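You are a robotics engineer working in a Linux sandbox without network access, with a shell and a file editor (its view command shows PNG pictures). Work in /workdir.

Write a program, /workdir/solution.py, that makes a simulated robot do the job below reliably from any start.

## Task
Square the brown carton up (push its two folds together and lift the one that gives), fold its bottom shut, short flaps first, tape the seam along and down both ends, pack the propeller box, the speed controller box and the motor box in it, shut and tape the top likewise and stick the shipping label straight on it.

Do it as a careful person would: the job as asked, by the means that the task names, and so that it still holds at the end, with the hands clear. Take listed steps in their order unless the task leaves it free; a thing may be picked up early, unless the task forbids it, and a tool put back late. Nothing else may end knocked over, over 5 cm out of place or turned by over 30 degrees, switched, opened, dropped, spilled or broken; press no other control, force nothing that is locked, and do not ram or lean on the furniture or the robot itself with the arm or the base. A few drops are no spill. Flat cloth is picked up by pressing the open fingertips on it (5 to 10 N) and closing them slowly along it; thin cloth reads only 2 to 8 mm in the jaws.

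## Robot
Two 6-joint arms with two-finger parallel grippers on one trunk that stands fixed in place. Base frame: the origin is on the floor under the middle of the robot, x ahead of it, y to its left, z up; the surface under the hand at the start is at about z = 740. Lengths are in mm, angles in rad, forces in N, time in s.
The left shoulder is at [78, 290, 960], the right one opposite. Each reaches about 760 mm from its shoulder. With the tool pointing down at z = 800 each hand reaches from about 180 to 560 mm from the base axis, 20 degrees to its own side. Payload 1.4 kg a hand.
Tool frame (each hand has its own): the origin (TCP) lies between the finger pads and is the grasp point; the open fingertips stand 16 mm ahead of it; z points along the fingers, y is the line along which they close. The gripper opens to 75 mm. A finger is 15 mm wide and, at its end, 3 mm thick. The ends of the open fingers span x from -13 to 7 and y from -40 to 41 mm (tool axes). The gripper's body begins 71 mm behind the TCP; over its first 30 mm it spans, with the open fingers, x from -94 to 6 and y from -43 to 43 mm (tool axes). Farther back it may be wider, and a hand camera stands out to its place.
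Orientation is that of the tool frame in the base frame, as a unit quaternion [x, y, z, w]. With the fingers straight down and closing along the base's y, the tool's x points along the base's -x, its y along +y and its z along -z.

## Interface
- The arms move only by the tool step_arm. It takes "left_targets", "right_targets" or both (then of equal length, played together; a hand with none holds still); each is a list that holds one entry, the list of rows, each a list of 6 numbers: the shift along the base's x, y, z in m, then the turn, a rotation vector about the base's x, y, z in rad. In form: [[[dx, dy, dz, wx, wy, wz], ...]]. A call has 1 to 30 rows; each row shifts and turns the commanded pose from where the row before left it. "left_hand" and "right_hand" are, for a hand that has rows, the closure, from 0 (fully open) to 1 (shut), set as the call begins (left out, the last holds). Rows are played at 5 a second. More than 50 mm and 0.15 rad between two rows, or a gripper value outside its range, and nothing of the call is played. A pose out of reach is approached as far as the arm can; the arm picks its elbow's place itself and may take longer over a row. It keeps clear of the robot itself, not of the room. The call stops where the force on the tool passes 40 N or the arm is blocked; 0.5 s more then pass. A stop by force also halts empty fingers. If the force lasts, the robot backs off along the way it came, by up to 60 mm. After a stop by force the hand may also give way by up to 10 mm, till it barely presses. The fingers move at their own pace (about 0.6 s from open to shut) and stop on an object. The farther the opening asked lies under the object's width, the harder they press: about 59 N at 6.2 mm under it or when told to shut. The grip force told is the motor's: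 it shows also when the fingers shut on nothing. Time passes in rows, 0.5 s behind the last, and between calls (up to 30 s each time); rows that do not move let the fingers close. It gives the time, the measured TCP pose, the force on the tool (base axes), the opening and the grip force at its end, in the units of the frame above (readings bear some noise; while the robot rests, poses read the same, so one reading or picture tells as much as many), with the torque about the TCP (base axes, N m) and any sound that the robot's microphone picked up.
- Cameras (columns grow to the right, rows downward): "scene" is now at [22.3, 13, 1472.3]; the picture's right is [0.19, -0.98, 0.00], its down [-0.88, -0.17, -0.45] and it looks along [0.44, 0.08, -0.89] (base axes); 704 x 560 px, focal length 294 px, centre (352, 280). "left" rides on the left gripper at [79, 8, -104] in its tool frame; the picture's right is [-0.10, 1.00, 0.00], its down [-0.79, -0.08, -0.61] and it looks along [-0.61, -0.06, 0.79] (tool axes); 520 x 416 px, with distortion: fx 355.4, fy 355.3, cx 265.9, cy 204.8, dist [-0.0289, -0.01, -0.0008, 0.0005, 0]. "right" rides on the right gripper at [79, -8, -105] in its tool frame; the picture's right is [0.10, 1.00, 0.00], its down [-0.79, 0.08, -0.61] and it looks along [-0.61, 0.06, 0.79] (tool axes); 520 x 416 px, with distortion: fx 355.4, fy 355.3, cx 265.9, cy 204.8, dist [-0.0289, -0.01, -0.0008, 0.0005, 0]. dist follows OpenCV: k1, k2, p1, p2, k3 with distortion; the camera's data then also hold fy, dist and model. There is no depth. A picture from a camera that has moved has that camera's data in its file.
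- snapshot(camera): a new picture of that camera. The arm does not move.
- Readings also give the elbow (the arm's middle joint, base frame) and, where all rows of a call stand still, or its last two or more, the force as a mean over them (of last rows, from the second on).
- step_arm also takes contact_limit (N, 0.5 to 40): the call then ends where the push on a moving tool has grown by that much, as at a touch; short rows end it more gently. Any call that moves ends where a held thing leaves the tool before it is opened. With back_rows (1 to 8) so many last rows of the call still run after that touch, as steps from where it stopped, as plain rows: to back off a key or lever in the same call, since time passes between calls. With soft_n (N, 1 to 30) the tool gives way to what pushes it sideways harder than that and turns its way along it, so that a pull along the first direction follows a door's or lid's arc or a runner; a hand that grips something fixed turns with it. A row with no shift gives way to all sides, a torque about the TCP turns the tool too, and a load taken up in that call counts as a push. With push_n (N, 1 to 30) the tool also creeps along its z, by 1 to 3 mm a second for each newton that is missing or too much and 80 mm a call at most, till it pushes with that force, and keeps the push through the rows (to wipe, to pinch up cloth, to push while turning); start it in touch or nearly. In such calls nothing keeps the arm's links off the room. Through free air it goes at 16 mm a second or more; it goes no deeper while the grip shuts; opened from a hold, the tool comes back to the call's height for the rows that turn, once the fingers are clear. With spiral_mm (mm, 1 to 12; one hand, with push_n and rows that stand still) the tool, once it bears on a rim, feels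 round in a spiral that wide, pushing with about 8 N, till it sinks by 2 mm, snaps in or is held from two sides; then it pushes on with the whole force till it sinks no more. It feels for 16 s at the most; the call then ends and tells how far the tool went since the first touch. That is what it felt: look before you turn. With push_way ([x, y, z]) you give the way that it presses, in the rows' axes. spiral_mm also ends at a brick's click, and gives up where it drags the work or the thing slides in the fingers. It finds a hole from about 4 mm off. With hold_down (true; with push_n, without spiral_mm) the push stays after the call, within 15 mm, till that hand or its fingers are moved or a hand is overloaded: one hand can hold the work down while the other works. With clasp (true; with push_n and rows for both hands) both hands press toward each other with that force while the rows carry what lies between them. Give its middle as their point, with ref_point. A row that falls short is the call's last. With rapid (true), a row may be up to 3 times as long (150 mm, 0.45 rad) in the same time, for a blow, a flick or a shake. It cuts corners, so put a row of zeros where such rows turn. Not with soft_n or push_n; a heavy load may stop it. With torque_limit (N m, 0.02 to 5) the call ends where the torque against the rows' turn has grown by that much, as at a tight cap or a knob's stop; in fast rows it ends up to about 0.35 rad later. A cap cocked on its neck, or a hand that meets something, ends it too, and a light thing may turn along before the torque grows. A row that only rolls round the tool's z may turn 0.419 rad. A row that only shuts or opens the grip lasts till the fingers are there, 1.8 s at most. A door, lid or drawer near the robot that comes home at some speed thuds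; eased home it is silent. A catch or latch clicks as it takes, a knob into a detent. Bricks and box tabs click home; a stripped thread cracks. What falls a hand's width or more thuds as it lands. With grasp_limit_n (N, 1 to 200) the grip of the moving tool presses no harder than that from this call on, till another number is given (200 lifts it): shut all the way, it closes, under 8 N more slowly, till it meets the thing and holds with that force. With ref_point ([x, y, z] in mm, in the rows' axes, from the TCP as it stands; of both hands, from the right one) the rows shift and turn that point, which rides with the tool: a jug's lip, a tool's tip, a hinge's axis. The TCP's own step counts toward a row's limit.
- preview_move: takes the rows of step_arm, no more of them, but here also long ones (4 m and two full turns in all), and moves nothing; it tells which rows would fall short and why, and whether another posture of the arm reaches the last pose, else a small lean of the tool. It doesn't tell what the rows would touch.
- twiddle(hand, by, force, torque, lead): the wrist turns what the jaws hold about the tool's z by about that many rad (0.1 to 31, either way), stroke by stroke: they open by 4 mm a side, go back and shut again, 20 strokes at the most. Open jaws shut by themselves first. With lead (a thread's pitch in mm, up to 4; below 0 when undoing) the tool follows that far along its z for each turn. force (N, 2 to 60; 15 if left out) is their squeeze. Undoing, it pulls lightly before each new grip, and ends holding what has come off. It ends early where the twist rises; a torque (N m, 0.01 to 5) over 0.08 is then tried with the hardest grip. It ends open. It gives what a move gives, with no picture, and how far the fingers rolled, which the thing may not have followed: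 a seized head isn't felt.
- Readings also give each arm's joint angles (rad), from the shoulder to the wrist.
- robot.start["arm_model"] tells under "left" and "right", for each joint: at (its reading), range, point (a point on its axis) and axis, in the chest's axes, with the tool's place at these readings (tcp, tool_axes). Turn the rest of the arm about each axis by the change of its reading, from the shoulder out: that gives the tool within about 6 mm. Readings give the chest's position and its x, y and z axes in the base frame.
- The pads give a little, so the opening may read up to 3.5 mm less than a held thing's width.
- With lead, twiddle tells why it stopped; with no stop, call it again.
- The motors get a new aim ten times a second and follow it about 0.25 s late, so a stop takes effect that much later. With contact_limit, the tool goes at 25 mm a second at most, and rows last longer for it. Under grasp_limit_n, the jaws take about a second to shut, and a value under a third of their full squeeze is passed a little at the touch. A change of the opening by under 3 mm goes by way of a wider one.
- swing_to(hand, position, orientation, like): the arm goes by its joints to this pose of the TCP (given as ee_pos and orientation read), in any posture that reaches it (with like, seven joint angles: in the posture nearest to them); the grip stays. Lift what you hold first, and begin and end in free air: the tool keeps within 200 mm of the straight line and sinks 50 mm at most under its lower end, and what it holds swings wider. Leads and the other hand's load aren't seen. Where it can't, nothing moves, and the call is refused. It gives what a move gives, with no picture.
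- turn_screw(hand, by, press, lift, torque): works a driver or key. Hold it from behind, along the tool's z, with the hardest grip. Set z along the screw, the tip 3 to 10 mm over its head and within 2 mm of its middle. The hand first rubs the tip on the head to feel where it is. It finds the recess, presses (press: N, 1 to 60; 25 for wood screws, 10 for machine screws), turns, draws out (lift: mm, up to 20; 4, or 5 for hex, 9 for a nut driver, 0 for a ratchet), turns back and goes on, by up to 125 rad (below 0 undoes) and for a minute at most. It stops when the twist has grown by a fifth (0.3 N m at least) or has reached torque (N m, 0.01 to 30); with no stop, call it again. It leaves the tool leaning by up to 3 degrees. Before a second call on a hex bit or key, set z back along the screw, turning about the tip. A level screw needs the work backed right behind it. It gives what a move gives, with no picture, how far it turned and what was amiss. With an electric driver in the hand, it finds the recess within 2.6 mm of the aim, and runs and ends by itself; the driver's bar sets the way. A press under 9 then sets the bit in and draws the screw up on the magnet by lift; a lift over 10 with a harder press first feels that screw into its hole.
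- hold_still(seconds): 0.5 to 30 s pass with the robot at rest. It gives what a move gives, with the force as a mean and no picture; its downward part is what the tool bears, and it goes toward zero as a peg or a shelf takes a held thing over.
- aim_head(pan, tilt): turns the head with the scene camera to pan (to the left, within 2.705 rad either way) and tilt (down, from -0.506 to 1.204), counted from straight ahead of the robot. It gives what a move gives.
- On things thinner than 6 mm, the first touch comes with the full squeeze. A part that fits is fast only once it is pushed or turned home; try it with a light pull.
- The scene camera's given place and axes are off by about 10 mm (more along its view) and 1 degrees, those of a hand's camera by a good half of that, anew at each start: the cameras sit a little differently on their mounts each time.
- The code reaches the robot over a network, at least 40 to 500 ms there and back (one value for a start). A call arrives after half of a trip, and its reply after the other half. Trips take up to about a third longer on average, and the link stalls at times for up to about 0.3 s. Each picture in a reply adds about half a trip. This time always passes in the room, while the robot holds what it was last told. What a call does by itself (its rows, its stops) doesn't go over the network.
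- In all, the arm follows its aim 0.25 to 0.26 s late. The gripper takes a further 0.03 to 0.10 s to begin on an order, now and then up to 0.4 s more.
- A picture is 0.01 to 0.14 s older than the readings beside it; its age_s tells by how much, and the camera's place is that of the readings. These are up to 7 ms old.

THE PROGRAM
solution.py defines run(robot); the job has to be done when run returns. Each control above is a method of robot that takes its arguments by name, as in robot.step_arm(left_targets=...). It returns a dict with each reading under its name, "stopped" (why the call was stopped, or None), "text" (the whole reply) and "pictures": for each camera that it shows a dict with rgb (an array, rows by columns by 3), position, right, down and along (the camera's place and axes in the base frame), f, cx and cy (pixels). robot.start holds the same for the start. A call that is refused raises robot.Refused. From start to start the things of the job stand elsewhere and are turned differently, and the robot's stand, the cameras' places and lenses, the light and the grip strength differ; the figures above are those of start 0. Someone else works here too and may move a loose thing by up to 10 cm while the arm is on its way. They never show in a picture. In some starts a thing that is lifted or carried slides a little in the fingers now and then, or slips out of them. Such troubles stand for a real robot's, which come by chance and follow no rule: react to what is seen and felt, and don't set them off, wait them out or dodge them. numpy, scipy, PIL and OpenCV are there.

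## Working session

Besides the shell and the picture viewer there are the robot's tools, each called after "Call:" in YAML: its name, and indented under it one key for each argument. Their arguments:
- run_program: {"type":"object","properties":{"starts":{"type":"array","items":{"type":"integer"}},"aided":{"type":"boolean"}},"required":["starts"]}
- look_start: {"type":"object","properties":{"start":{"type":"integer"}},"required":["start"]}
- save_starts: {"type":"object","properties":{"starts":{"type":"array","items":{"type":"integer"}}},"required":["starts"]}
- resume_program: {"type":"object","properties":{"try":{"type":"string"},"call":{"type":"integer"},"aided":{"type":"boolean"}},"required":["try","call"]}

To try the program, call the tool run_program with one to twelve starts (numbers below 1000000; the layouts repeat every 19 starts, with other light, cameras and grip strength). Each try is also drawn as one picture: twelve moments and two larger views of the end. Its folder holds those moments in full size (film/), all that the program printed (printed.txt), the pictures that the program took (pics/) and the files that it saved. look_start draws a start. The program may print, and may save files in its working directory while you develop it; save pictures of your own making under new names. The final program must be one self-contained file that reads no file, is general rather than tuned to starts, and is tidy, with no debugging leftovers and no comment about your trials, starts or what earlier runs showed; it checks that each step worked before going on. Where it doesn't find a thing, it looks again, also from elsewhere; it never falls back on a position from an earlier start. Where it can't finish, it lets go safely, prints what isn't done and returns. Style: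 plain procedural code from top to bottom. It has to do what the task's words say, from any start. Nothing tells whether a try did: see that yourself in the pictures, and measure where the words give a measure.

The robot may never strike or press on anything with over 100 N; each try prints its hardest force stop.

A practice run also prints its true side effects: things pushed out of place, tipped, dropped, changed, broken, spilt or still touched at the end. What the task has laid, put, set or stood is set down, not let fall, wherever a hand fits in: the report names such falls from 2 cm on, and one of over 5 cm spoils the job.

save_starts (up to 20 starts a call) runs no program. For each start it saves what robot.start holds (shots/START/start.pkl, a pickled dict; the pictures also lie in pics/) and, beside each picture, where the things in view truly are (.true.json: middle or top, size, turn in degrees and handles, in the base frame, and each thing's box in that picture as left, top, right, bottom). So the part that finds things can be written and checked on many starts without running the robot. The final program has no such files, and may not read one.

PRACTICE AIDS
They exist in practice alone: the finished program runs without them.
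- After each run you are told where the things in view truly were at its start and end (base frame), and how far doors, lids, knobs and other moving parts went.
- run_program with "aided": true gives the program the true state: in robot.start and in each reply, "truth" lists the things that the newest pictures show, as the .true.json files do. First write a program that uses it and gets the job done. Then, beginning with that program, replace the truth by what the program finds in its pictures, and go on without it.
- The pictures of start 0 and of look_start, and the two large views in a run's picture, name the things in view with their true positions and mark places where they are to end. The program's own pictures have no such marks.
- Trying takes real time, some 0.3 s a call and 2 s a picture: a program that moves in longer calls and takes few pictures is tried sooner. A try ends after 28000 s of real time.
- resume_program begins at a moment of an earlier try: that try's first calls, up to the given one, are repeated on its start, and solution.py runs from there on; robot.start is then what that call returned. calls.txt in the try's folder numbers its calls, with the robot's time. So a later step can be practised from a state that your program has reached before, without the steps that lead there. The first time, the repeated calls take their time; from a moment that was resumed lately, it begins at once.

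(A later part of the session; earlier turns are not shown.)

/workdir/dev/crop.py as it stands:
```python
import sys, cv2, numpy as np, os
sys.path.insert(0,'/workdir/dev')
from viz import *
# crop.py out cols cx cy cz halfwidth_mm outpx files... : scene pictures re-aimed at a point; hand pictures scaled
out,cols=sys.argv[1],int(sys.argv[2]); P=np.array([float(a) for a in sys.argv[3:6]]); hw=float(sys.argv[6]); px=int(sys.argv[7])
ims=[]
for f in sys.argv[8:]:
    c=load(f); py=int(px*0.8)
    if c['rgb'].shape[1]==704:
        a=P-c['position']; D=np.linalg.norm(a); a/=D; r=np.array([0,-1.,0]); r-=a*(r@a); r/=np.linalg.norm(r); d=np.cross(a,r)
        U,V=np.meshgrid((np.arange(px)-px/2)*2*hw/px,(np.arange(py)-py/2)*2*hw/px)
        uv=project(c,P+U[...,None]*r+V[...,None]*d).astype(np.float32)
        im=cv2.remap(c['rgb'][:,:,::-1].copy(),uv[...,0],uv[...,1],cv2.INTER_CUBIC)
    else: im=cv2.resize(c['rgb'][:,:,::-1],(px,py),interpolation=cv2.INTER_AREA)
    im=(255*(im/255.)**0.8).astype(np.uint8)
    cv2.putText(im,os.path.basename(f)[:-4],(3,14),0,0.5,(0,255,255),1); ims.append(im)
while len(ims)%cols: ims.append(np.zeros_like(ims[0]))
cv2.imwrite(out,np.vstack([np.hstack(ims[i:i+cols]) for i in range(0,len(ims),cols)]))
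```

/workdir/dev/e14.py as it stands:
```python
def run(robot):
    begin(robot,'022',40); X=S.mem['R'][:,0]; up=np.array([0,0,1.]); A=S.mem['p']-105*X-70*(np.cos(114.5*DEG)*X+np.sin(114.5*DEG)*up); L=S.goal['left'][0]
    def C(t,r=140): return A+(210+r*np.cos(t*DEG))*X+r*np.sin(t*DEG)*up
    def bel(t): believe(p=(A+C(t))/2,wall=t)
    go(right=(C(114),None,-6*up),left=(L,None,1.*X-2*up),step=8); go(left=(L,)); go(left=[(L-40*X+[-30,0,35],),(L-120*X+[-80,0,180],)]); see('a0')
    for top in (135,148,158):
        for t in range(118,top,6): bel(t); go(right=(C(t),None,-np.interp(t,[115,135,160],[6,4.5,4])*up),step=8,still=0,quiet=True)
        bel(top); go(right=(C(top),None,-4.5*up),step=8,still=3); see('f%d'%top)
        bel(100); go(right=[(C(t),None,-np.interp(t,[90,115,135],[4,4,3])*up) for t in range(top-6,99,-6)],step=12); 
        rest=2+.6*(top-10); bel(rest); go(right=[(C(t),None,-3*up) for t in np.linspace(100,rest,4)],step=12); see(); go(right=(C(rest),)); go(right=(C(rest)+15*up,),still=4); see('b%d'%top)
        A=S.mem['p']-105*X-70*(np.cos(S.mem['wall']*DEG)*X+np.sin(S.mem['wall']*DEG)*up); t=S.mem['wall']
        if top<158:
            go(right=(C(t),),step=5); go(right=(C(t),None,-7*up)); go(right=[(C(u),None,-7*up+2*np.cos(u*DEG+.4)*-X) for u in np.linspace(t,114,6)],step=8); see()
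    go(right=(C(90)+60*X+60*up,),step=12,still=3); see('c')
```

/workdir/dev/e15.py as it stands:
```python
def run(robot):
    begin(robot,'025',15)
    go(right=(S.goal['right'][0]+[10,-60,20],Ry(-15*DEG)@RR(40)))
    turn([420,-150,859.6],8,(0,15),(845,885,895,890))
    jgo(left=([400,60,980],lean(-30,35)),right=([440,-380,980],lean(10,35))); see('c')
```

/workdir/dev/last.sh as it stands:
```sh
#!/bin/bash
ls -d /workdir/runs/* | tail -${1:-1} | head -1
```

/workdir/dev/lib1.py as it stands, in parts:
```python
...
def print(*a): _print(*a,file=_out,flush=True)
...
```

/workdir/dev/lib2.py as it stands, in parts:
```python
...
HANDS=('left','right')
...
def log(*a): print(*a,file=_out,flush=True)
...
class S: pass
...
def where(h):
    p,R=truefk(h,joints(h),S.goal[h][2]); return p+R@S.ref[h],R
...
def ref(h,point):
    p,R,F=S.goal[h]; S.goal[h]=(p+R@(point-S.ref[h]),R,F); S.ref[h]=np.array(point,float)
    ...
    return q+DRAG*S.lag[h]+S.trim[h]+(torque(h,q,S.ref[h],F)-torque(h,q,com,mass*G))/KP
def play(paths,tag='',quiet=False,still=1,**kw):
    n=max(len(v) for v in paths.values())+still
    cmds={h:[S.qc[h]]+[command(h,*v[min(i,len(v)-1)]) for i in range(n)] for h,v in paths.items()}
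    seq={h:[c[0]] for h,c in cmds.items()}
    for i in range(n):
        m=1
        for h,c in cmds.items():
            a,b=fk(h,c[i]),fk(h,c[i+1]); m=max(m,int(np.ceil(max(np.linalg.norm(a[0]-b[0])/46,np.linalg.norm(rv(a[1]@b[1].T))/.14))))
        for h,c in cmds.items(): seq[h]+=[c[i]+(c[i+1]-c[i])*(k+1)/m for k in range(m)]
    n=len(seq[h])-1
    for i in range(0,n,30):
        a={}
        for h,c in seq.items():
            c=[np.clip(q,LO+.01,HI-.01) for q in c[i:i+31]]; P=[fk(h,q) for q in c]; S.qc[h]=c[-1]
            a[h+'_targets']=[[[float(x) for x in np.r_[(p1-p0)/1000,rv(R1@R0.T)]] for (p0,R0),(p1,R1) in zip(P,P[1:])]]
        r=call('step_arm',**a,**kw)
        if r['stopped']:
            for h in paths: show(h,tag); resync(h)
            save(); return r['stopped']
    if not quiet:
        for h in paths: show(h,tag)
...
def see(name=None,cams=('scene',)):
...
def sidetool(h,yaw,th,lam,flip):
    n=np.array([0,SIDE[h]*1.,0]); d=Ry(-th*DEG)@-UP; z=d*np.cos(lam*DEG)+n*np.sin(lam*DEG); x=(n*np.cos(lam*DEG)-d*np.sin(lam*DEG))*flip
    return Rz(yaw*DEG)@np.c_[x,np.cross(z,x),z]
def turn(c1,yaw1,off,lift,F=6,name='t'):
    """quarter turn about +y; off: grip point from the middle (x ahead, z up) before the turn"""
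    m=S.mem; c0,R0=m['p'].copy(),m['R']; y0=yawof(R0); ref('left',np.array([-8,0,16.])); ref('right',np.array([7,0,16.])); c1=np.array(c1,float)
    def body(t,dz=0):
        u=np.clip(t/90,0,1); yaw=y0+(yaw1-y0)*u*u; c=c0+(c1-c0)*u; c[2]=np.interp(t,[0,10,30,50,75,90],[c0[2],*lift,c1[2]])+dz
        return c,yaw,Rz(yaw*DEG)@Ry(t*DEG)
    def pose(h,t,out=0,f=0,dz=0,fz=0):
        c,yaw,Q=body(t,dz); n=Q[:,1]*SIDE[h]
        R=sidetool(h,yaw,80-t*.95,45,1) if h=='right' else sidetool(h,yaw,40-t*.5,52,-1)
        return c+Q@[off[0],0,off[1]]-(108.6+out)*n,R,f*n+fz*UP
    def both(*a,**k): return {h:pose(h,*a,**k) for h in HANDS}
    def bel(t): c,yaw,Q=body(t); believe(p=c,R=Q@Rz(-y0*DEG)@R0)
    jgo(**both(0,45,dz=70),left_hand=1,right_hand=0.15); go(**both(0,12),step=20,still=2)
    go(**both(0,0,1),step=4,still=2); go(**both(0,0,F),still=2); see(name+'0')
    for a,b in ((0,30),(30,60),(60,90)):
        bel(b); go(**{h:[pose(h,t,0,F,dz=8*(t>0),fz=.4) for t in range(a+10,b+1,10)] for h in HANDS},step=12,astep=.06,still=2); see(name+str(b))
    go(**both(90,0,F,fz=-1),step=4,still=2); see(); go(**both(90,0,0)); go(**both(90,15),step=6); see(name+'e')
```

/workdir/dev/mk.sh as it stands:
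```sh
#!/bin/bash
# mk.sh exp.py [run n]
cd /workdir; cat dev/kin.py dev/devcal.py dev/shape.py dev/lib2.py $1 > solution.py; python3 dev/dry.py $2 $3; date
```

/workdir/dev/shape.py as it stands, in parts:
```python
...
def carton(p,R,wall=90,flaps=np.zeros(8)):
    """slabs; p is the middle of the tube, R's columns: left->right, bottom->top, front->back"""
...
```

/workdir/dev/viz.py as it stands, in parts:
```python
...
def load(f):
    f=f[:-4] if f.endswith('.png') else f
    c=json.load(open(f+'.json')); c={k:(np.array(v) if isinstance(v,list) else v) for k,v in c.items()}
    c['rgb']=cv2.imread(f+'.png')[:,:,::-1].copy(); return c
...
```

View /tmp/m.png

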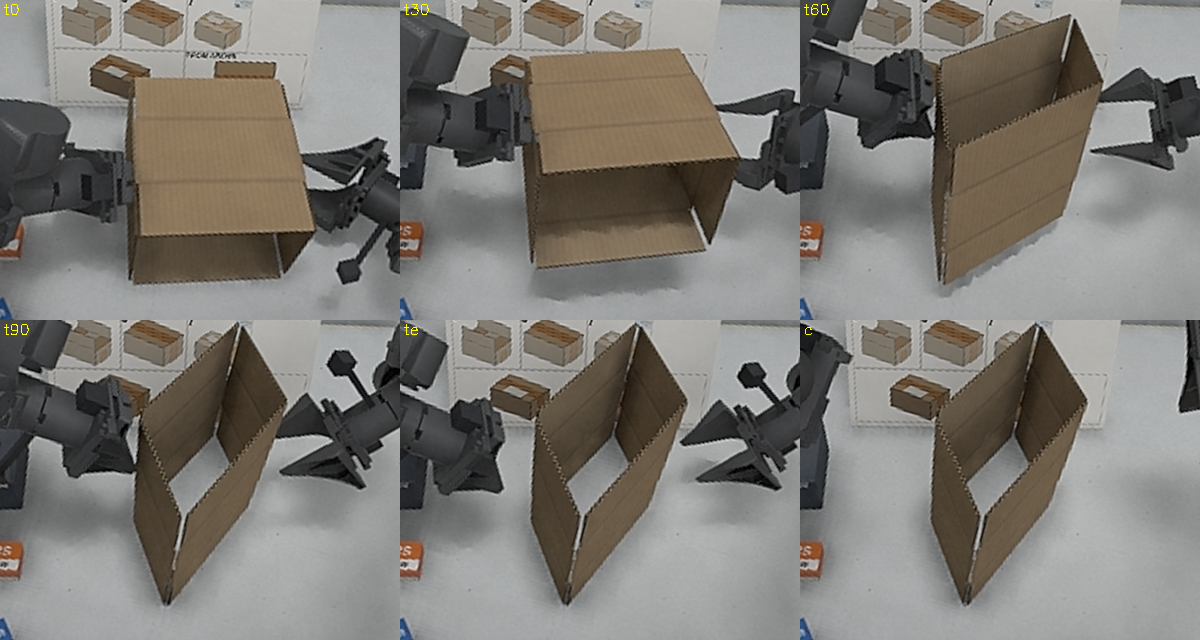

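```bash
cd /workdir; python3 - <<'E'
s=open('dev/lib2.py').read()
s=s.replace("else sidetool(h,yaw,40-t*.5,52,-1)","else sidetool(h,yaw,80-t*.95,50,-1)").replace("80-t*.95,45,1","80-t,45,1").replace("80-t*.95,50","80-t,50")
s=s.replace("left_hand=1,right_hand=0.15","left_hand=.3,right_hand=.3")
s=s.replace("((0,30),(30,60),(60,90))","[(a,a+10) for a in range(0,90,10)]").replace("still=2); see(name+str(b))","still=1,quiet=b%30); see(name+str(b)); tips()").replace("see(name+'0')","see(name+'0'); tips()")
s+='''
def tips():
    m=S.mem; o=[]
    for h in HANDS:
        p,R=where(h); V=carton(m['p'],m['R'],m['wall'])[3 if h=='left' else 1]; d,u,n=[(V[i]-V[0])/np.linalg.norm(V[i]-V[0]) for i in (4,2,1)]; c=(V[1]+V[7])/2
        for s in (1,-1): o.append(np.array([d,u,n])@(p+R[:,1]*s*(S.r[h+'_width']/2+1.5)-c))
    log('      tips',*o)
'''
open('dev/lib2.py','w').write(s)
E
sed -i 's/,8,(0,15),(845,885,895,890))/,0,(0,0),(845,885,895,890),F=4)/' dev/e15.py
dev/mk.sh dev/e15.py 025 15
```

```text
   !! unreachable left -0.13 [ 46.7  58.9 134.1 -95.7  86.5 -82.7] |   3    10  l [419. -45. 814.] e [ -2.8   5.7 -41.1] [5.6 6.2
   !! unreachable left -0.13 [ 47.   58.9 133.6 -95.2  86.8 -82.6] |   4    12  l [419. -57. 814.] e [ -3.9  -0.5 -31.1] [ 4.   4
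   !! unreachable left -0.1 [ 48.1  58.9 132.1 -93.7  87.3 -82.5] |   5    14  l [419. -57. 814.] e [-15.9 -17.6 -27.9] [ 3.2  4
   !! unreachable left -0.02 [ 47.8  54.4 133.8 -89.3  86.7 -80.7] |       tips [-46.2 -11.9 -14.2] [  8.3 -21.5 -17.4] [ 41.3   
time 41
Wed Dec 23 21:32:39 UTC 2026
```

Call:
resume_program:
  try: "025_start0"
  call: 55
  aided: true

```text
start 0: the program ran to its end; ended at 152 s after 31 calls; force stops 0; side effects: none; picture: runs/027_start0/film.png
truly, at the start (base frame, mm): brown carton middle [365.0, -80.0, 742.0], turned -90.0 degrees; propeller box middle [365.0, 155.0, 754.0], turned -93.0 degrees; brown carton inside top [323.0, -80.0, 813.0], turned -90.0 degrees; speed controller box middle [222.0, 278.0, 753.0], turned 2.0 degrees; motor box middle [237.0, 108.0, 761.0], turned -65.0 degrees; shipping label middle [468.0, 150.0, 815.0], turned -90.0 degrees; brown carton left bottom flap middle [285.0, -45.0, 748.0], turned to 0.0 degrees (shut 90.0, open 0.0); brown carton left wall middle [365.0, -45.0, 748.0], turned to 2.0 degrees (shut 90.0, open 0.0); brown carton front bottom flap middle [281.0, -80.0, 742.0], turned to 0.0 degrees (shut 90.0, open 0.0); brown carton left top flap middle [445.0, -45.0, 748.0], turned to 0.0 degrees (shut 90.0, open 0.0); brown carton front top flap middle [449.0, -80.0, 742.0], turned to 0.0 degrees (shut 90.0, open 0.0); brown carton back bottom flap middle [281.0, -220.0, 751.0], turned to 0.0 degrees (shut 90.0, open 0.0); brown carton back wall middle [365.0, -220.0, 751.0], turned to 178.0 degrees (shut 90.0, open 0.0); brown carton back top flap middle [449.0, -220.0, 751.0], turned to 0.0 degrees (shut 90.0, open 0.0); label feeder middle [501.0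, 150.0, 777.0], turned -90.0 degrees; carton leaflet middle [699.0, -150.0, 873.0], turned -90.0 degrees
truly, at the end (base frame, mm): brown carton middle [355.0, -151.0, 859.0], turned -103.0 degrees; propeller box middle [365.0, 155.0, 754.0], turned -93.0 degrees; brown carton inside top [425.0, -168.0, 901.0], turned -103.0 degrees; speed controller box middle [222.0, 278.0, 753.0], turned 2.0 degrees; motor box middle [237.0, 108.0, 761.0], turned -65.0 degrees; shipping label middle [467.0, 151.0, 815.0], turned -91.0 degrees; brown carton left bottom flap middle [451.0, -51.0, 939.0], turned to 1.5 degrees (shut 90.0, open 0.0); brown carton right bottom flap middle [403.0, -258.0, 939.0], turned to -0.0 degrees (shut 90.0, open 0.0); brown carton left wall middle [451.0, -50.0, 859.0], turned to 101.4 degrees (shut 90.0, open 0.0); brown carton right wall middle [403.0, -258.0, 859.0], turned to 101.4 degrees (shut 90.0, open 0.0); brown carton front bottom flap middle [355.0, -151.0, 943.0], turned to 0.0 degrees (shut 90.0, open 0.0); brown carton back bottom flap middle [499.0, -156.0, 943.0], turned to 0.0 degrees (shut 90.0, open 0.0); brown carton left top flap middle [451.0, -50.0, 779.0], turned to 0.0 degrees (shut 90.0, open 0.0); label feeder middle [500.0, 151.0, 777.0], turned -91.0 degrees; brown carton right top flap middle [403.0, -258.0, 779.0], turned to -0.0 degrees (shut 90.0, open 0.0); brown carton back wall middle [499.0, -156.0, 859.0], turned to 78.6 degrees (shut 90.0, open 0.0)
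truly, parts that move: brown carton left bottom flap turns from 90 (shut) to 0 (open) degrees: 0 at the start, 0 to 1.5 on the way, 1.5 at the end; brown carton left wall turns from 90 (shut) to 0 (open) degrees: 2 at the start, 2 to 105.4 on the way, 101.4 at the end; brown carton front bottom flap turns from 90 (shut) to 0 (open) degrees: 0 at the start, 0 to 0 on the way, 0 at the end; brown carton left top flap turns from 90 (shut) to 0 (open) degrees: 0 at the start, 0 to 0 on the way, 0 at the end; brown carton front top flap turns from 90 (shut) to 0 (open) degrees: 0 at the start, 0 to 2.2 on the way, 1.6 at the end; brown carton back bottom flap turns from 90 (shut) to 0 (open) degrees: 0 at the start, 0 to 0 on the way, 0 at the end; brown carton back wall turns from 90 (shut) to 0 (open) degrees: 178 at the start, 74.6 to 178 on the way, 78.6 at the end; brown carton back top flap turns from 90 (shut) to 0 (open) degrees: 0 at the start, 0 to 0 on the way, 0 at the end
```

```bash
cd /workdir; d=$(dev/last.sh); cut -c1-130 $d/out.txt; python3 dev/crop.py /tmp/m.png 3 420 -150 860 260 400 $d/t0.png $d/t20.png $d/t40.png $d/t60.png $d/t90.png $d/c.png
```

```text
  1   103  r [ 431. -360.  914.] e [-0.  -3.7 -4.7] [-0.2  0.1  0.1] push [ 0.2  1.1 -0.2] w6 
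  2   110  l [419. -12. 884.] e [-1.5  2.5 -6.8] [1.2 1.3 0.3] push [ 1.7 -1.4 -0.1] w53 
  2   110  r [ 421. -319.  884.] e [-1.2 -0.6 -0.1] [0.4 0.4 0.1] push [1.9 0.7 1.1] w52 
   !! unreachable left -0.13 [ 46.7  58.9 134.1 -95.7  86.5 -82.7]
  3   112  l [419. -45. 814.] e [ -3.4   5.6 -38.5] [6.5 6.1 0.6] push [-0.5  0.7  0.4] w53 
  3   112  r [ 421. -286.  814.] e [ 2.6 -2.6  0.6] [ 0.1 -0.1 -0.3] push [ 0.1  0.7 -0.3] w52 
   !! unreachable left -0.13 [ 47.   58.9 133.6 -95.2  86.8 -82.6]
  4   114  l [419. -57. 814.] e [ -2.9   1.4 -28.8] [ 4.7  4.8 -0.2] push [-2.6  1.9  2.2] w53 
  4   114  r [ 421. -274.  814.] e [-3.1 -0.8 -1.2] [ 0.6  1.1 -0.3] push [2.  2.8 1.2] w52 
   !! unreachable left -0.1 [ 48.1  58.9 132.1 -93.7  87.3 -82.5]
  5   116  l [419. -57. 814.] e [ -3.4   0.8 -28.5] [ 4.6  4.8 -0.2] push [-1.8 -1.6  1.3] w53 
  5   116  r [ 421. -274.  814.] e [-2.9  0.5 -1.3] [ 1.   1.6 -0.5] push [0.7 4.8 0.4] w52 
    C: [ 421.4 -167.5  813.5] yaw 1.8 up [-0.1 -0.1 89.9] wall 85.9 flaps 0 -0 0 1 0? -0 0 0 res 0.6
      tips [2.  4.8 0.1] [55.9 -9.2  0.9] [26.2 -1.2 -3.6] [-28.1 -12.2  -0.9]
   !! unreachable left -0.02 [ 47.8  54.4 133.8 -89.3  86.7 -80.7]
    C: [ 419.1 -169.1  860.4] yaw 0.0 up [-14.1  -2.2  75.8] wall 104.5 flaps 0 -0 0 1 0? -0 0 0 res 0.7
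      tips [-0.4  5.   0.2] [ 52.7 -11.5  -0. ] [44.8  8.9 -2.1] [-8.2 -7.3 -2.1]
    C: [ 421.6 -167.9  882.1] yaw -2.8 up [-13.9 -11.8  71.6] wall 105.0 flaps 0 -0 0 1 0? -0 0 0 res 0.6
      tips [-0.4  4.2 -0.1] [ 52.7 -12.2  -0.4] [44.1  8.6 -2.5] [-8.7 -8.2 -2.7]
 11   124  l [419. -52. 893.] e [-1.4 -9.7  8.6] [-1.4 -1.  -1.2] push [-2.   0.3  1.9] w53 
 11   124  r [ 421. -269.  893.] e [-1.8  0.3 -0. ] [ 0.  -0.2  0.5] push [1.6 4.6 0.3] w52 
    C: [ 422.4 -166.6  901. ] yaw -5.8 up [-13.4 -22.5  63.4] wall 105.2 flaps 0 -0 0 1 0 -0 0? 0 res 0.6
      tips [ 1.   3.1 -0. ] [ 54.3 -12.7  -0.1] [44.2  8.5 -2.7] [-8.7 -8.  -2.7]
    C: [ 424.  -164.8  905.8] yaw -8.0 up [-11.6 -32.7  54.8] wall 104.5 flaps 0 -0 0 1 0 -0 0? 0 res 0.6
      tips [ 2.4  2.8 -0.5] [ 55.7 -13.2  -0.5] [43.1  7.9 -3.4] [-9.9 -8.1 -2.7]
    C: [ 424.2 -162.1  908.8] yaw -9.9 up [-10.  -42.7  45.6] wall 104.3 flaps 0 -0 0 1 0 -0 0? 0 res 0.5
      tips [ 2.2  2.9 -0.7] [ 55.5 -12.8  -0.6] [43.5  8.3 -3.1] [-9.2 -8.7 -3. ]
 17   131  l [419. -47. 901.] e [ 0.6 -7.9  7.7] [-1.3 -1.1 -0.9] push [-0.4 -1.9  0.8] w53 
 17   131  r [ 421. -264.  901.] e [-3.3  2.9  2.2] [0.6 0.8 0.4] push [1.2 3.3 0.1] w52 
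    C: [ 425.2 -159.2  907.7] yaw -12.2 up [ -8.4 -53.2  35.5] wall 104.8 flaps 0 -0 0 1 0 -0 0? 0 res 0.6
      tips [ 3.5  2.8 -0.6] [ 57.1 -12.2  -0.5] [44.   7.9 -3.7] [-8.8 -8.8 -3.1]
    C: [ 425.3 -157.2  903.9] yaw -13.2 up [ -6.  -64.   25.2] wall 104.3 flaps 0 -0 0 1 0 -0 0? 0 res 0.5
      tips [ 2.6  1.3 -1. ] [ 56.3 -12.9  -0.9] [44.4  7.  -3.3] [-8.7 -8.9 -2.7]
    C: [ 425.8 -155.4  890.5] yaw -13.9 up [ -3.5 -74.6  14.9] wall 104.0 flaps 0 -0 0 1 0 -0 0? 0 res 0.6
      tips [ 3.9  2.2 -0.7] [ 57.7 -11.8  -0.5] [44.8  6.5 -3.4] [-8.4 -8.8 -2.7]
 23   138  l [420. -41. 868.] e [ 0.5 -8.1  6.5] [-0.9 -0.9 -0.8] push [ 0.3 -1.9  1.2] w53 
 23   138  r [ 420. -259.  868.] e [-1.9  1.3  2.5] [0.5 0.6 0. ] push [ 0.6  3.9 -0.2] w52 
    C: [ 425.8 -154.5  869.7] yaw -14.4 up [ -1.1 -84.9   5. ] wall 103.9 flaps 0 -0 0 1 0 -0 0? 0 res 0.5
      tips [ 4.3  1.7 -0.8] [ 58.1 -12.   -0.5] [45.3  6.7 -3. ] [-8.  -8.3 -2.3]
 25   141  l [420. -41. 860.] e [-1.3 -7.2  3.8] [-1.  -0.4 -0.7] push [ 0.2 -1.9 -0.3] w53 
 25   141  r [ 420. -259.  860.] e [-1.4  2.   0.8] [ 0.4  0.7 -0.1] push [ 0.2  3.4 -1.1] w52 
    C: [ 426.6 -153.6  859.8] yaw -13.8 up [  0.1 -89.5   0.5] wall 103.2 flaps 0 -0 0 2 2 -0 0? 0 res 0.5
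 27   143  l [420. -41. 860.] e [ 2.7 -3.5  2.6] [-0.5 -0.8  0. ] push [-0.4  1.1  0.4] w53 
 27   143  r [ 420. -259.  860.] e [-0.4 -0.7 -1.7] [-0.3  0.5 -0.3] push [-0.1  0.3  0.2] w52 
 28   145  l [420. -26. 860.] e [-3.4  0.3 -6.8] [ 1.   0.6 -0.3] push [0.3 1.  2. ] w53 
 28   145  r [ 420. -274.  860.] e [-0.9 -1.2  2.1] [-0.  -0.5  0.3] push [ 0.4  0.7 -0.6] w52 
    C: [ 427.  -153.8  859. ] yaw -13.2 up [  0. -90.  -0.] wall 101.4 flaps 0 -0 0 2 2 -0 0? 0 res 0.4
 30   151  l [400.  60. 980.] e [-1.   1.7 -0.2] [0.2 0.3 0.3] push [ 0.3 -0.4 -0.3] w53 
 30   151  r [ 440. -380.  980.] e [-0.  -3.6 -0.5] [-0.3  0.  -0.2] push [ 0.4  1.  -0.3] w52 
    C: [ 427.  -153.8  859. ] yaw -13.2 up [  0. -90.   0.] wall 101.4 flaps 0 -0 0 2 2? -0 0? 0 res 0.4
```

View /tmp/m.png

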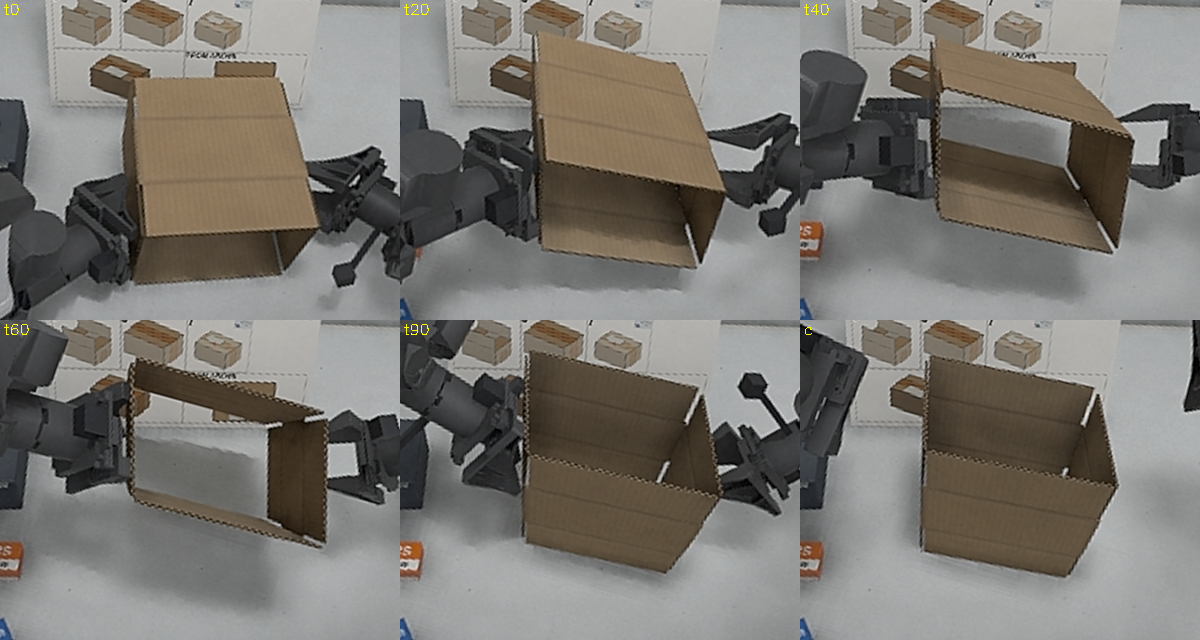

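```bash
cd /workdir; python3 - <<'E'
s=open('dev/lib2.py').read()
s=s.replace("80-t,50,-1","67-t,50,-1").replace("80-t,45,1","81-t,43,1")
s=s.replace("[(a,a+10) for a in range(0,90,10)]","((0,30),(30,60),(60,90))").replace("quiet=b%30","quiet=True")
open('dev/lib2.py','w').write(s)
E
sed -i 's/,0,(0,0),(845,885,895,890),F=4)/,8,(0,10),(845,885,895,890),F=4)/' dev/e15.py
dev/mk.sh dev/e15.py 025 15
```

```text
time 33
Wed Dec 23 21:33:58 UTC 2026
```

Call:
resume_program:
  try: "025_start0"
  call: 55
  aided: true

```text
start 0: the program ran to its end; ended at 140 s after 19 calls; force stops 0; side effects: none; picture: runs/028_start0/film.png
truly, at the start (base frame, mm): brown carton middle [365.0, -80.0, 742.0], turned -90.0 degrees; propeller box middle [365.0, 155.0, 754.0], turned -93.0 degrees; brown carton inside top [323.0, -80.0, 813.0], turned -90.0 degrees; speed controller box middle [222.0, 278.0, 753.0], turned 2.0 degrees; motor box middle [237.0, 108.0, 761.0], turned -65.0 degrees; shipping label middle [468.0, 150.0, 815.0], turned -90.0 degrees; brown carton left bottom flap middle [285.0, -45.0, 748.0], turned to 0.0 degrees (shut 90.0, open 0.0); brown carton left wall middle [365.0, -45.0, 748.0], turned to 2.0 degrees (shut 90.0, open 0.0); brown carton front bottom flap middle [281.0, -80.0, 742.0], turned to 0.0 degrees (shut 90.0, open 0.0); brown carton left top flap middle [445.0, -45.0, 748.0], turned to 0.0 degrees (shut 90.0, open 0.0); brown carton front top flap middle [449.0, -80.0, 742.0], turned to 0.0 degrees (shut 90.0, open 0.0); brown carton back bottom flap middle [281.0, -220.0, 751.0], turned to 0.0 degrees (shut 90.0, open 0.0); brown carton back wall middle [365.0, -220.0, 751.0], turned to 178.0 degrees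 (shut 90.0, open 0.0); brown carton back top flap middle [449.0, -220.0, 751.0], turned to 0.0 degrees (shut 90.0, open 0.0); label feeder middle [501.0, 150.0, 777.0], turned -90.0 degrees; carton leaflet middle [699.0, -150.0, 873.0], turned -90.0 degrees
truly, at the end (base frame, mm): brown carton middle [370.0, -165.0, 742.0], turned -82.0 degrees; propeller box middle [365.0, 155.0, 754.0], turned -93.0 degrees; speed controller box middle [222.0, 278.0, 753.0], turned 2.0 degrees; motor box middle [237.0, 108.0, 761.0], turned -65.0 degrees; shipping label middle [467.0, 151.0, 815.0], turned -91.0 degrees; brown carton left top flap middle [434.0, -52.0, 814.0], turned to 0.0 degrees (shut 90.0, open 0.0); brown carton left wall middle [355.0, -63.0, 814.0], turned to 87.3 degrees (shut 90.0, open 0.0); brown carton right wall middle [385.0, -274.0, 814.0], turned to 87.3 degrees (shut 90.0, open 0.0); brown carton right top flap middle [464.0, -263.0, 813.0], turned to 0.9 degrees (shut 90.0, open 0.0); brown carton right bottom flap middle [306.0, -285.0, 813.0], turned to -0.0 degrees (shut 90.0, open 0.0); brown carton left bottom flap middle [276.0, -75.0, 814.0], turned to 1.4 degrees (shut 90.0, open 0.0); brown carton back wall middle [371.0, -172.0, 885.0], turned to 92.7 degrees (shut 90.0, open 0.0); brown carton back top flap middle [454.0, -160.0, 885.0], turned to 0.0 degrees (shut 90.0, open 0.0); label feeder middle [500.0, 151.0, 777.0], turned -91.0 degrees; brown carton back bottom flap middle [288.0, -183.0, 885.0], turned to 0.0 degrees (shut 90.0, open 0.0); red tape gun middle [313.0, -593.0, 769.0], turned 40.0 degrees
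truly, parts that move: brown carton left bottom flap turns from 90 (shut) to 0 (open) degrees: 0 at the start, 0 to 1.5 on the way, 1.4 at the end; brown carton left wall turns from 90 (shut) to 0 (open) degrees: 2 at the start, 2 to 109.7 on the way, 87.3 at the end; brown carton front bottom flap turns from 90 (shut) to 0 (open) degrees: 0 at the start, 0 to 0 on the way, 0 at the end; brown carton left top flap turns from 90 (shut) to 0 (open) degrees: 0 at the start, 0 to 0 on the way, 0 at the end; brown carton front top flap turns from 90 (shut) to 0 (open) degrees: 0 at the start, 0 to 6.2 on the way, 1.3 at the end; brown carton back bottom flap turns from 90 (shut) to 0 (open) degrees: 0 at the start, 0 to 0 on the way, 0 at the end; brown carton back wall turns from 90 (shut) to 0 (open) degrees: 178 at the start, 70.3 to 178 on the way, 92.7 at the end; brown carton back top flap turns from 90 (shut) to 0 (open) degrees: 0 at the start, 0 to 0 on the way, 0 at the end
```

```bash
cd /workdir; d=$(dev/last.sh); cut -c1-130 $d/out.txt
```

```text
  1   103  r [ 431. -360.  914.] e [-0.  -3.7 -4.7] [-0.2  0.1  0.1] push [ 0.2  1.1 -0.2] w6 
  2   109  l [419. -12. 894.] e [-0.5  2.  -2.5] [0.5 0.6 0.5] push [ 1.1 -0.9  0.1] w53 
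  2   109  r [ 421. -319.  894.] e [-2.   0.  -1.2] [0.4 0.6 0.1] push [2.1 0.7 1.9] w52 
  3   111  l [419. -45. 824.] e [1.4 0.2 0.3] [ 0.  -0.   0.5] push [-0.5  0.5  0.4] w53 
  3   111  r [ 421. -286.  824.] e [ 2.6 -3.2  0.2] [-0.  -0.1 -0.4] push [ 0.4  1.1 -0.1] w52 
  4   114  l [419. -57. 824.] e [ 1.3 -1.7  4.8] [-0.7 -0.1  0.2] push [-0.3 -0.6  0.1] w53 
  4   114  r [ 421. -274.  824.] e [-2.5 -1.3 -2.8] [ 0.8  1.6 -0.6] push [ 1.2  2.8 -0.1] w52 
  5   115  l [419. -57. 824.] e [ 0.8 -2.5  4.5] [-0.7 -0.1  0.1] push [-0.2 -3.3  0.2] w52 
  5   115  r [ 421. -274.  824.] e [-2.9  0.6 -3. ] [ 1.2  1.9 -0.4] push [ 0.4  4.7 -0.1] w52 
    C: [ 422.1 -168.1  813.6] yaw 1.6 up [-0.1 -0.  89.9] wall 88.0 flaps 0 -0 0 1 0? -0 0 0 res 0.6
      tips [-39.8  11.4   1.3] [ 11.2 -10.1  -0.8] [34.3 -1.6 -3.6] [-20.1 -12.1  -3. ]
    C: [ 406.3 -167.6  867.8] yaw -3.8 up [-18.1 -12.1  68. ] wall 109.6 flaps 0 -0 0 1 0? -0 0 0 res 0.6
      tips [-35.7  23.7   0.1] [  7.2 -11.7   0. ] [96.9 23.6 -2.4] [47.2 -0.8 -2.5]
    C: [ 398.8 -161.5  884.3] yaw -6.3 up [-15.3 -26.1  59.1] wall 109.5 flaps 0? -0 0 2 1 -0 0 0 res 0.6
      tips [-24.6  30.4  -0.7] [  7.  -15.3  -0.6] [87.1 36.7 -3.2] [47.  -1.4 -2.7]
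    C: [ 397.6 -154.2  871. ] yaw -1.0 up [ -7.2 -31.5  57.5] wall 105.4 flaps 0? -0 0 2 6 0 0 0 res 0.6
      tips [-1.8 40.4  1.4] [  6.2 -14.6  -0.5] [60.4 56.8 -3.4] [38.7  5.8 -2.7]
 13   129  l [415. -41. 860.] e [-4.  -5.5  1.9] [-1.1 -0.1 -0.9] push [ 0.7 -2.  -0.7] w53 
 13   129  r [ 445. -256.  860.] e [-4.7  3.7  3.8] [ 0.9  1.9 -0.4] push [ 0.1  3.5 -1.8] w52 
    C: [ 385.1 -156.3  863.1] yaw 1.4 up [ -5.7 -27.1  62.2] wall 105.0 flaps 0? -0 0 1 5 1 0 0 res 0.5
 15   131  l [415. -41. 860.] e [-2.4  0.7 -2.9] [0.1 0.7 0.2] push [-0.   0.1  0.1] w53 
 15   131  r [ 445. -256.  860.] e [-0.9 -1.3 -2.9] [-0.4  0.3 -0.3] push [-0.2  0.4  0.4] w52 
 16   133  l [413. -26. 860.] e [-3.8  0.3 -6. ] [ 0.8  0.7 -0.4] push [0.6 0.6 1.4] w53 
 16   133  r [ 447. -271.  860.] e [-1.4 -0.9  2.6] [-0.1 -0.2  0.3] push [ 0.4  0.4 -0.5] w52 
    C: [ 370.2 -168.5  813.6] yaw 8.0 up [-0.1 -0.  89.9] wall 87.3 flaps 0 -0 0 1 5? 1 0 0 res 0.7
 18   139  l [400.  60. 980.] e [-0.4  0.2  0.5] [-0.1  0.4  0.5] push [ 0.3 -0.4 -0.3] w53 
 18   139  r [ 440. -380.  980.] e [-0.4 -3.6  1.2] [-0.4 -0.2 -0.2] push [ 0.8  1.  -1. ] w52 
    C: [ 370.2 -168.5  813.6] yaw 8.0 up [-0.1 -0.1 89.9] wall 87.3 flaps 0? -0 0 1 5? 1 0 0 res 0.7
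```

```bash
cd /workdir; d=$(dev/last.sh); python3 - <<E
import pickle
L=pickle.load(open('$d/log.pkl','rb'))
for i in (5,7): print(L[i][2]['text'][:1500]); print()
E
python3 dev/crop.py /tmp/m.png 3 420 -150 860 260 400 $d/t0.png $d/t30.png $d/t60.png; cat $d/printed.txt; cat $d/calls.txt | tail -22 | cut -c1-150
```

```text
time: 115.2
left_ee_pos: [420.8, -48.5, 823.9]
left_orientation: [0.7, 0.372, 0.098, 0.602]
left_ft_force: [-1.3, 7.4, 5.1]
left_mean force: [-2.46, 7.01, 4.89]
left_moment: [0.09, 0.04, -0.01]
left_width: 52.4
left_gripper_force: 0.1
left_joint angles: [0.819, 0.799, 0.0, 2.346, -1.314, 1.471, -1.271]
left_elbow: [203.0, 147.0, 1144.1]
right_ee_pos: [404.0, -289.5, 824.3]
right_orientation: [0.329, 0.67, 0.624, 0.231]
right_ft_force: [1.0, -4.9, 2.0]
right_mean force: [0.71, -5.33, 2.59]
right_moment: [-0.05, 0.07, -0.1]
right_width: 52.4
right_gripper_force: 0.0
right_joint angles: [-0.489, 0.939, 0.0, 2.503, -1.522, 0.342, 1.342]
right_elbow: [266.0, -410.0, 1116.0]
left joints allow a turn about the tool's z of: [0.698, -3.316]
right joints allow a turn about the tool's z of: [0.349, -1.571]
chest position: [0.1, -0.0, 959.9]
chest axes: [[1.0, 0.0, 0.0], [0.0, 1.0, 0.0], [0.0, 0.0, 1.0]]
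head pan, tilt: [-0.351, 1.098]

time: 119.1
left_ee_pos: [423.9, -49.9, 912.2]
left_orientation: [0.7, 0.502, -0.093, 0.499]
left_ft_force: [0.4, 1.4, -4.6]
left_moment: [-0.07, -0.2, 0.03]
left_width: 52.6
left_gripper_force: 0.8
left_joint angles: [0.717, 0.335, 0.0, 2.114, -0.335, 1.211, -0.976]
left_elbow: [141.1, 230.1, 1209.1]
right_ee_pos: [416.6, -283.3, 909.1]
right_orientation: [0.453, 0.717, 0.527, 0.055]
right_ft_force: [1.7, -3.8, -4.0]
right_moment: [-0.03, -0.03, 0.04]
right_width: 52.4
right_gripper_force: 0.0
right_joint angles: [-0.428, 0.339, 0.0, 2.257, 0.094, 0.508, 0.967]
right_elbow: [158.1, -345.3, 1209.0]
left joints allow a turn about the tool's z of: [1.047, -2.967]
right joints allow a turn about the tool's z of: [1.047, -3.142]
chest position: [0.1, -0.0, 959.9]
chest axes: [[1.0, 0.0, 0.0], [0.0, 1.0, 0.0], [0.0, 0.0, 1.0]]
head pan, tilt: [-0.351, 1.098]

53 98.9 s step_arm
54 100.8 s step_arm
55 101.2 s snapshot
56 103.3 s step_arm
57 109.1 s step_arm
58 111.3 s step_arm
59 113.5 s step_arm
60 115.2 s step_arm
61 115.6 s snapshot
62 119.1 s step_arm
63 119.5 s snapshot
64 122.8 s step_arm
65 123.2 s snapshot
66 126.5 s step_arm
67 126.9 s snapshot
68 128.9 s step_arm
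69 129.4 s snapshot
70 131.4 s step_arm
71 133.2 s step_arm
72 133.6 s snapshot
73 138.8 s step_arm
74 139.2 s snapshot
```

View /tmp/m.png

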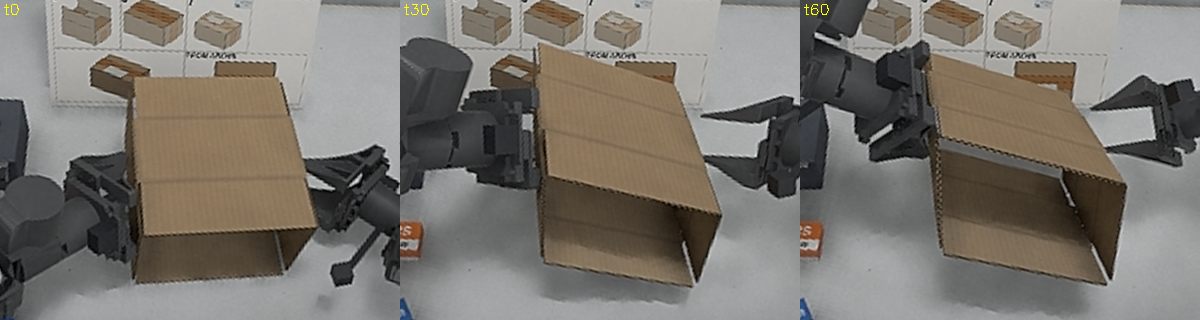

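```bash
cd /workdir; python3 - <<'E'
s=open('dev/lib2.py').read()
s=s.replace("81-t,43,1","75-t*.97,36,1")
s=s.replace("def play(paths,tag='',quiet=False,still=1,**kw):\n    n=max(len(v) for v in paths.values())+still\n",
"""def play(paths,tag='',quiet=False,still=1,jstep=9,**kw):
    n=max(len(v) for v in paths.values()); fine={h:[] for h in paths}; prev={h:(S.qd[h],v[0][1]) for h,v in paths.items()}
    for i in range(n):
        nxt={h:v[min(i,len(v)-1)] for h,v in paths.items()}; m=int(max(np.abs(nxt[h][0]-prev[h][0]).max() for h in paths)/jstep)+1
        for h in paths: fine[h]+=[tuple(a+(b-a)*(k+1)/m for a,b in zip(prev[h],nxt[h])) for k in range(m)]
        prev=nxt
    paths=fine; n=len(fine[h])+still
""")
s=s.replace("step=12,astep=.06,still=1,quiet=True","step=12,astep=.06,jstep=.03,still=1,quiet=True").replace("step=12,astep=.06,still=1","step=12,astep=.06,jstep=.03,still=1")
open('dev/lib2.py','w').write(s)
E
grep -n "jstep" dev/lib2.py | cut -c1-200; sed -i 's/F=4)/F=6)/' dev/e15.py
dev/mk.sh dev/e15.py 025 15
```

```text
68:def play(paths,tag='',quiet=False,still=1,jstep=9,**kw):
71:        nxt={h:v[min(i,len(v)-1)] for h,v in paths.items()}; m=int(max(np.abs(nxt[h][0]-prev[h][0]).max() for h in paths)/jstep)+1
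247:        bel(b); go(**{h:[pose(h,t,0,F,dz=8*(t>0),fz=.4) for t in range(a+10,b+1,10)] for h in HANDS},step=12,astep=.06,jstep=.03,still=1,quiet=True); see(name+str(b)); tips()
time 53
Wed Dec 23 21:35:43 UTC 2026
```

Call:
resume_program:
  try: "025_start0"
  call: 55
  aided: true

```text
start 0: the program ran to its end; ended at 159 s after 21 calls; force stops 0; side effects: none; picture: runs/029_start0/film.png
truly, at the start (base frame, mm): brown carton middle [365.0, -80.0, 742.0], turned -90.0 degrees; propeller box middle [365.0, 155.0, 754.0], turned -93.0 degrees; brown carton inside top [323.0, -80.0, 813.0], turned -90.0 degrees; speed controller box middle [222.0, 278.0, 753.0], turned 2.0 degrees; motor box middle [237.0, 108.0, 761.0], turned -65.0 degrees; shipping label middle [468.0, 150.0, 815.0], turned -90.0 degrees; brown carton left bottom flap middle [285.0, -45.0, 748.0], turned to 0.0 degrees (shut 90.0, open 0.0); brown carton left wall middle [365.0, -45.0, 748.0], turned to 2.0 degrees (shut 90.0, open 0.0); brown carton front bottom flap middle [281.0, -80.0, 742.0], turned to 0.0 degrees (shut 90.0, open 0.0); brown carton left top flap middle [445.0, -45.0, 748.0], turned to 0.0 degrees (shut 90.0, open 0.0); brown carton front top flap middle [449.0, -80.0, 742.0], turned to 0.0 degrees (shut 90.0, open 0.0); brown carton back bottom flap middle [281.0, -220.0, 751.0], turned to 0.0 degrees (shut 90.0, open 0.0); brown carton back wall middle [365.0, -220.0, 751.0], turned to 178.0 degrees (shut 90.0, open 0.0); brown carton back top flap middle [449.0, -220.0, 751.0], turned to 0.0 degrees (shut 90.0, open 0.0); label feeder middle [501.0, 150.0, 777.0], turned -90.0 degrees; carton leaflet middle [699.0, -150.0, 873.0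], turned -90.0 degrees
truly, at the end (base frame, mm): brown carton middle [406.0, -160.0, 742.0], turned -91.0 degrees; propeller box middle [365.0, 155.0, 754.0], turned -93.0 degrees; speed controller box middle [222.0, 278.0, 753.0], turned 2.0 degrees; motor box middle [237.0, 108.0, 761.0], turned -65.0 degrees; shipping label middle [467.0, 151.0, 815.0], turned -91.0 degrees; brown carton back wall middle [405.0, -221.0, 871.0], turned to 116.0 degrees (shut 90.0, open 0.0); brown carton back top flap middle [489.0, -222.0, 870.0], turned to 1.6 degrees (shut 90.0, open 0.0); brown carton right wall middle [404.0, -298.0, 806.0], turned to 64.0 degrees (shut 90.0, open 0.0); brown carton right top flap middle [484.0, -298.0, 806.0], turned to 0.3 degrees (shut 90.0, open 0.0); brown carton back bottom flap middle [322.0, -220.0, 871.0], turned to 0.0 degrees (shut 90.0, open 0.0); brown carton left wall middle [407.0, -84.0, 807.0], turned to 64.0 degrees (shut 90.0, open 0.0); brown carton right bottom flap middle [325.0, -297.0, 806.0], turned to -0.0 degrees (shut 90.0, open 0.0); brown carton left bottom flap middle [327.0, -84.0, 807.0], turned to 1.3 degrees (shut 90.0, open 0.0); label feeder middle [500.0, 151.0, 777.0], turned -91.0 degrees; brown carton left top flap middle [487.0, -85.0, 807.0], turned to 0.0 degrees (shut 90.0, open 0.0); red tape gun middle [313.0, -593.0, 769.0], turned 40.0 degrees
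truly, parts that move: brown carton left bottom flap turns from 90 (shut) to 0 (open) degrees: 0 at the start, 0 to 2 on the way, 1.3 at the end; brown carton left wall turns from 90 (shut) to 0 (open) degrees: 2 at the start, 2 to 121.2 on the way, 64 at the end; brown carton front bottom flap turns from 90 (shut) to 0 (open) degrees: 0 at the start, 0 to 0.1 on the way, 0.1 at the end; brown carton left top flap turns from 90 (shut) to 0 (open) degrees: 0 at the start, 0 to 0 on the way, 0 at the end; brown carton front top flap turns from 90 (shut) to 0 (open) degrees: 0 at the start, 0 to 0 on the way, 0 at the end; brown carton back bottom flap turns from 90 (shut) to 0 (open) degrees: 0 at the start, 0 to 0 on the way, 0 at the end; brown carton back wall turns from 90 (shut) to 0 (open) degrees: 178 at the start, 58.8 to 178 on the way, 116 at the end; brown carton back top flap turns from 90 (shut) to 0 (open) degrees: 0 at the start, 0 to 5.5 on the way, 1.6 at the end
```

```bash
cd /workdir; d=$(dev/last.sh); cut -c1-130 $d/out.txt | tail -n +7
```

```text
  4   114  r [ 421. -274.  824.] e [-3.9 -1.6 -4.1] [ 0.8  1.7 -0.7] push [3.  3.6 0.9] w52 
  5   115  l [419. -57. 824.] e [ 1.7 -2.2  6. ] [-0.7 -0.3  0.4] push [ 0.  -5.5  0.1] w52 
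  5   115  r [ 421. -274.  824.] e [-3.   1.  -2.5] [ 0.7  1.  -0.4] push [ 0.2  6.4 -0.3] w52 
    C: [ 422.  -167.7  814. ] yaw 1.6 up [ 0.  0. 90.] wall 88.1 flaps 0 -0 0 1 0? -0 0 0 res 0.5
      tips [-41.   12.4   1.2] [10.  -9.  -0.9] [33.6  0.7 -3.6] [-19.6 -14.6  -3. ]
    C: [ 411.6 -171.8  862.6] yaw -2.7 up [-27.2  -1.9  62.7] wall 121.2 flaps 0 -0 0 2 0? -0 0 0 res 0.6
      tips [-27.7  22.8   0.2] [  8.9 -19.    1.1] [113.2  29.   -3.2] [72.1 -8.1 -4. ]
    C: [ 406.4 -167.7  813.2] yaw -0.8 up [ 0.1  0.  89.9] wall 83.9 flaps 0 -0 0 1 0? -0 0 0 res 0.5
      tips [-122.    37.1   -1.2] [-113.   -17.7   -3.3] [107.2  47.8 -45.4] [ 93.3  -5.6 -39.9]
    C: [ 408.5 -166.3  814.8] yaw -0.8 up [ 0.  -1.7 88.3] wall 85.0 flaps 0 -0 0 1 0? -0 2 0 res 0.5
      tips [-71.7  31.3   0.8] [-89.5 -21.4  -1.2] [ 75.   60.4 -48.9] [ 86.2   6.8 -41.7]
 15   149  l [415. -41. 860.] e [  1.7 -20.9  20.7] [-5.2 -2.2 -2.4] push [ 0.5 -1.5 -2.8] w53 
 15   149  r [ 445. -256.  860.] e [ 0.3 22.5 35.8] [ 7.3  0.8 -2.2] push [-1.   2.7 -7.4] w52 
    C: [ 409.1 -164.7  815. ] yaw -0.8 up [ 0.  -2.2 87.8] wall 86.4 flaps 0 -0 0 1 0? -0 5 0 res 0.5
 17   151  l [415. -41. 860.] e [ 0.8 -4.4  3.7] [-0.3 -0.4  0.1] push [0.  1.5 0.6] w53 
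 17   151  r [ 445. -256.  860.] e [ 3.3 16.9 35. ] [ 7.3 -0.  -2.9] push [-1.2 -0.5 -8.5] w52 
 18   153  l [413. -26. 860.] e [-2.5 -0.5 -5.2] [ 0.9  0.6 -0.2] push [0.5 0.9 1.6] w53 
 18   153  r [ 447. -271.  860.] e [ 2.5  2.2 28. ] [ 3.4 -1.1 -1.5] push [-0.3  3.  -7.6] w52 
    C: [ 411.7 -183.1  813.4] yaw -0.8 up [-0.1 -4.5 85.5] wall 71.1 flaps 0 -0 0 1 0? 0 6 0 res 0.6
 20   159  l [400.  60. 980.] e [-0.6 -0.   1.3] [0.1 0.1 0.4] push [ 0.7 -0.2 -0.7] w53 
 20   159  r [ 440. -380.  980.] e [ 0.  -1.8  0.9] [-0.5  0.   0. ] push [ 0.2  0.2 -0.2] w52 
    C: [ 405.7 -190.7  806.5] yaw -0.7 up [ 0.1 -0.  89.9] wall 64.0 flaps 0? -0 0 1 0? 0 2 0 res 0.7
```

```bash
cd /workdir; python3 - <<'E'
s=open('dev/lib2.py').read()
s=s.replace("75-t*.97,36,1","56-t*.85,50,-1").replace("ref('right',np.array([7,0,16.]))","ref('right',np.array([-8,0,16.]))")
open('dev/lib2.py','w').write(s)
E
sed -i 's/\[420,-150,859.6\],8,/[410,-110,859.6],0,/; s/F=6)/F=5)/' dev/e15.py
dev/mk.sh dev/e15.py 025 15
```

```text
   !! unreachable right -0.41 [ -30.1   11.5  135.    21.2   21.6 -141.7] |   2     7  l [419. -12. 894.] e [-2.5  4.2 -8.5] [ 1.3 -0.2 
   !! unreachable right -0.34 [ -28.6   13.3  138.6   12.    21.9 -137.7] |   3    10  l [419. -45. 824.] e [ 3.2 -1.9  0.1] [-1.  -0.1 
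   !! unreachable right -0.11 [ -23.1   22.9  147.8  -19.2   23.8 -124.4] |   4    12  l [419. -57. 824.] e [-0.8 -4.7 -5.7] [-0.1  1.  
   !! unreachable right -0.04 [ -21.2   22.7  149.7  -24.4   24.4 -120.4] |   5    14  l [419. -57. 824.] e [-15.  -27.1   6. ] [-2.6  0
   !! unreachable right -0.04 [ -20.6   19.   148.3  -17.5   25.1 -120.1] |       tips [-68.5 -16.1 -23. ] [-16.7 -36.1 -25.1] [ -5.2 -2
time 47
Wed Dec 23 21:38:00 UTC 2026
```

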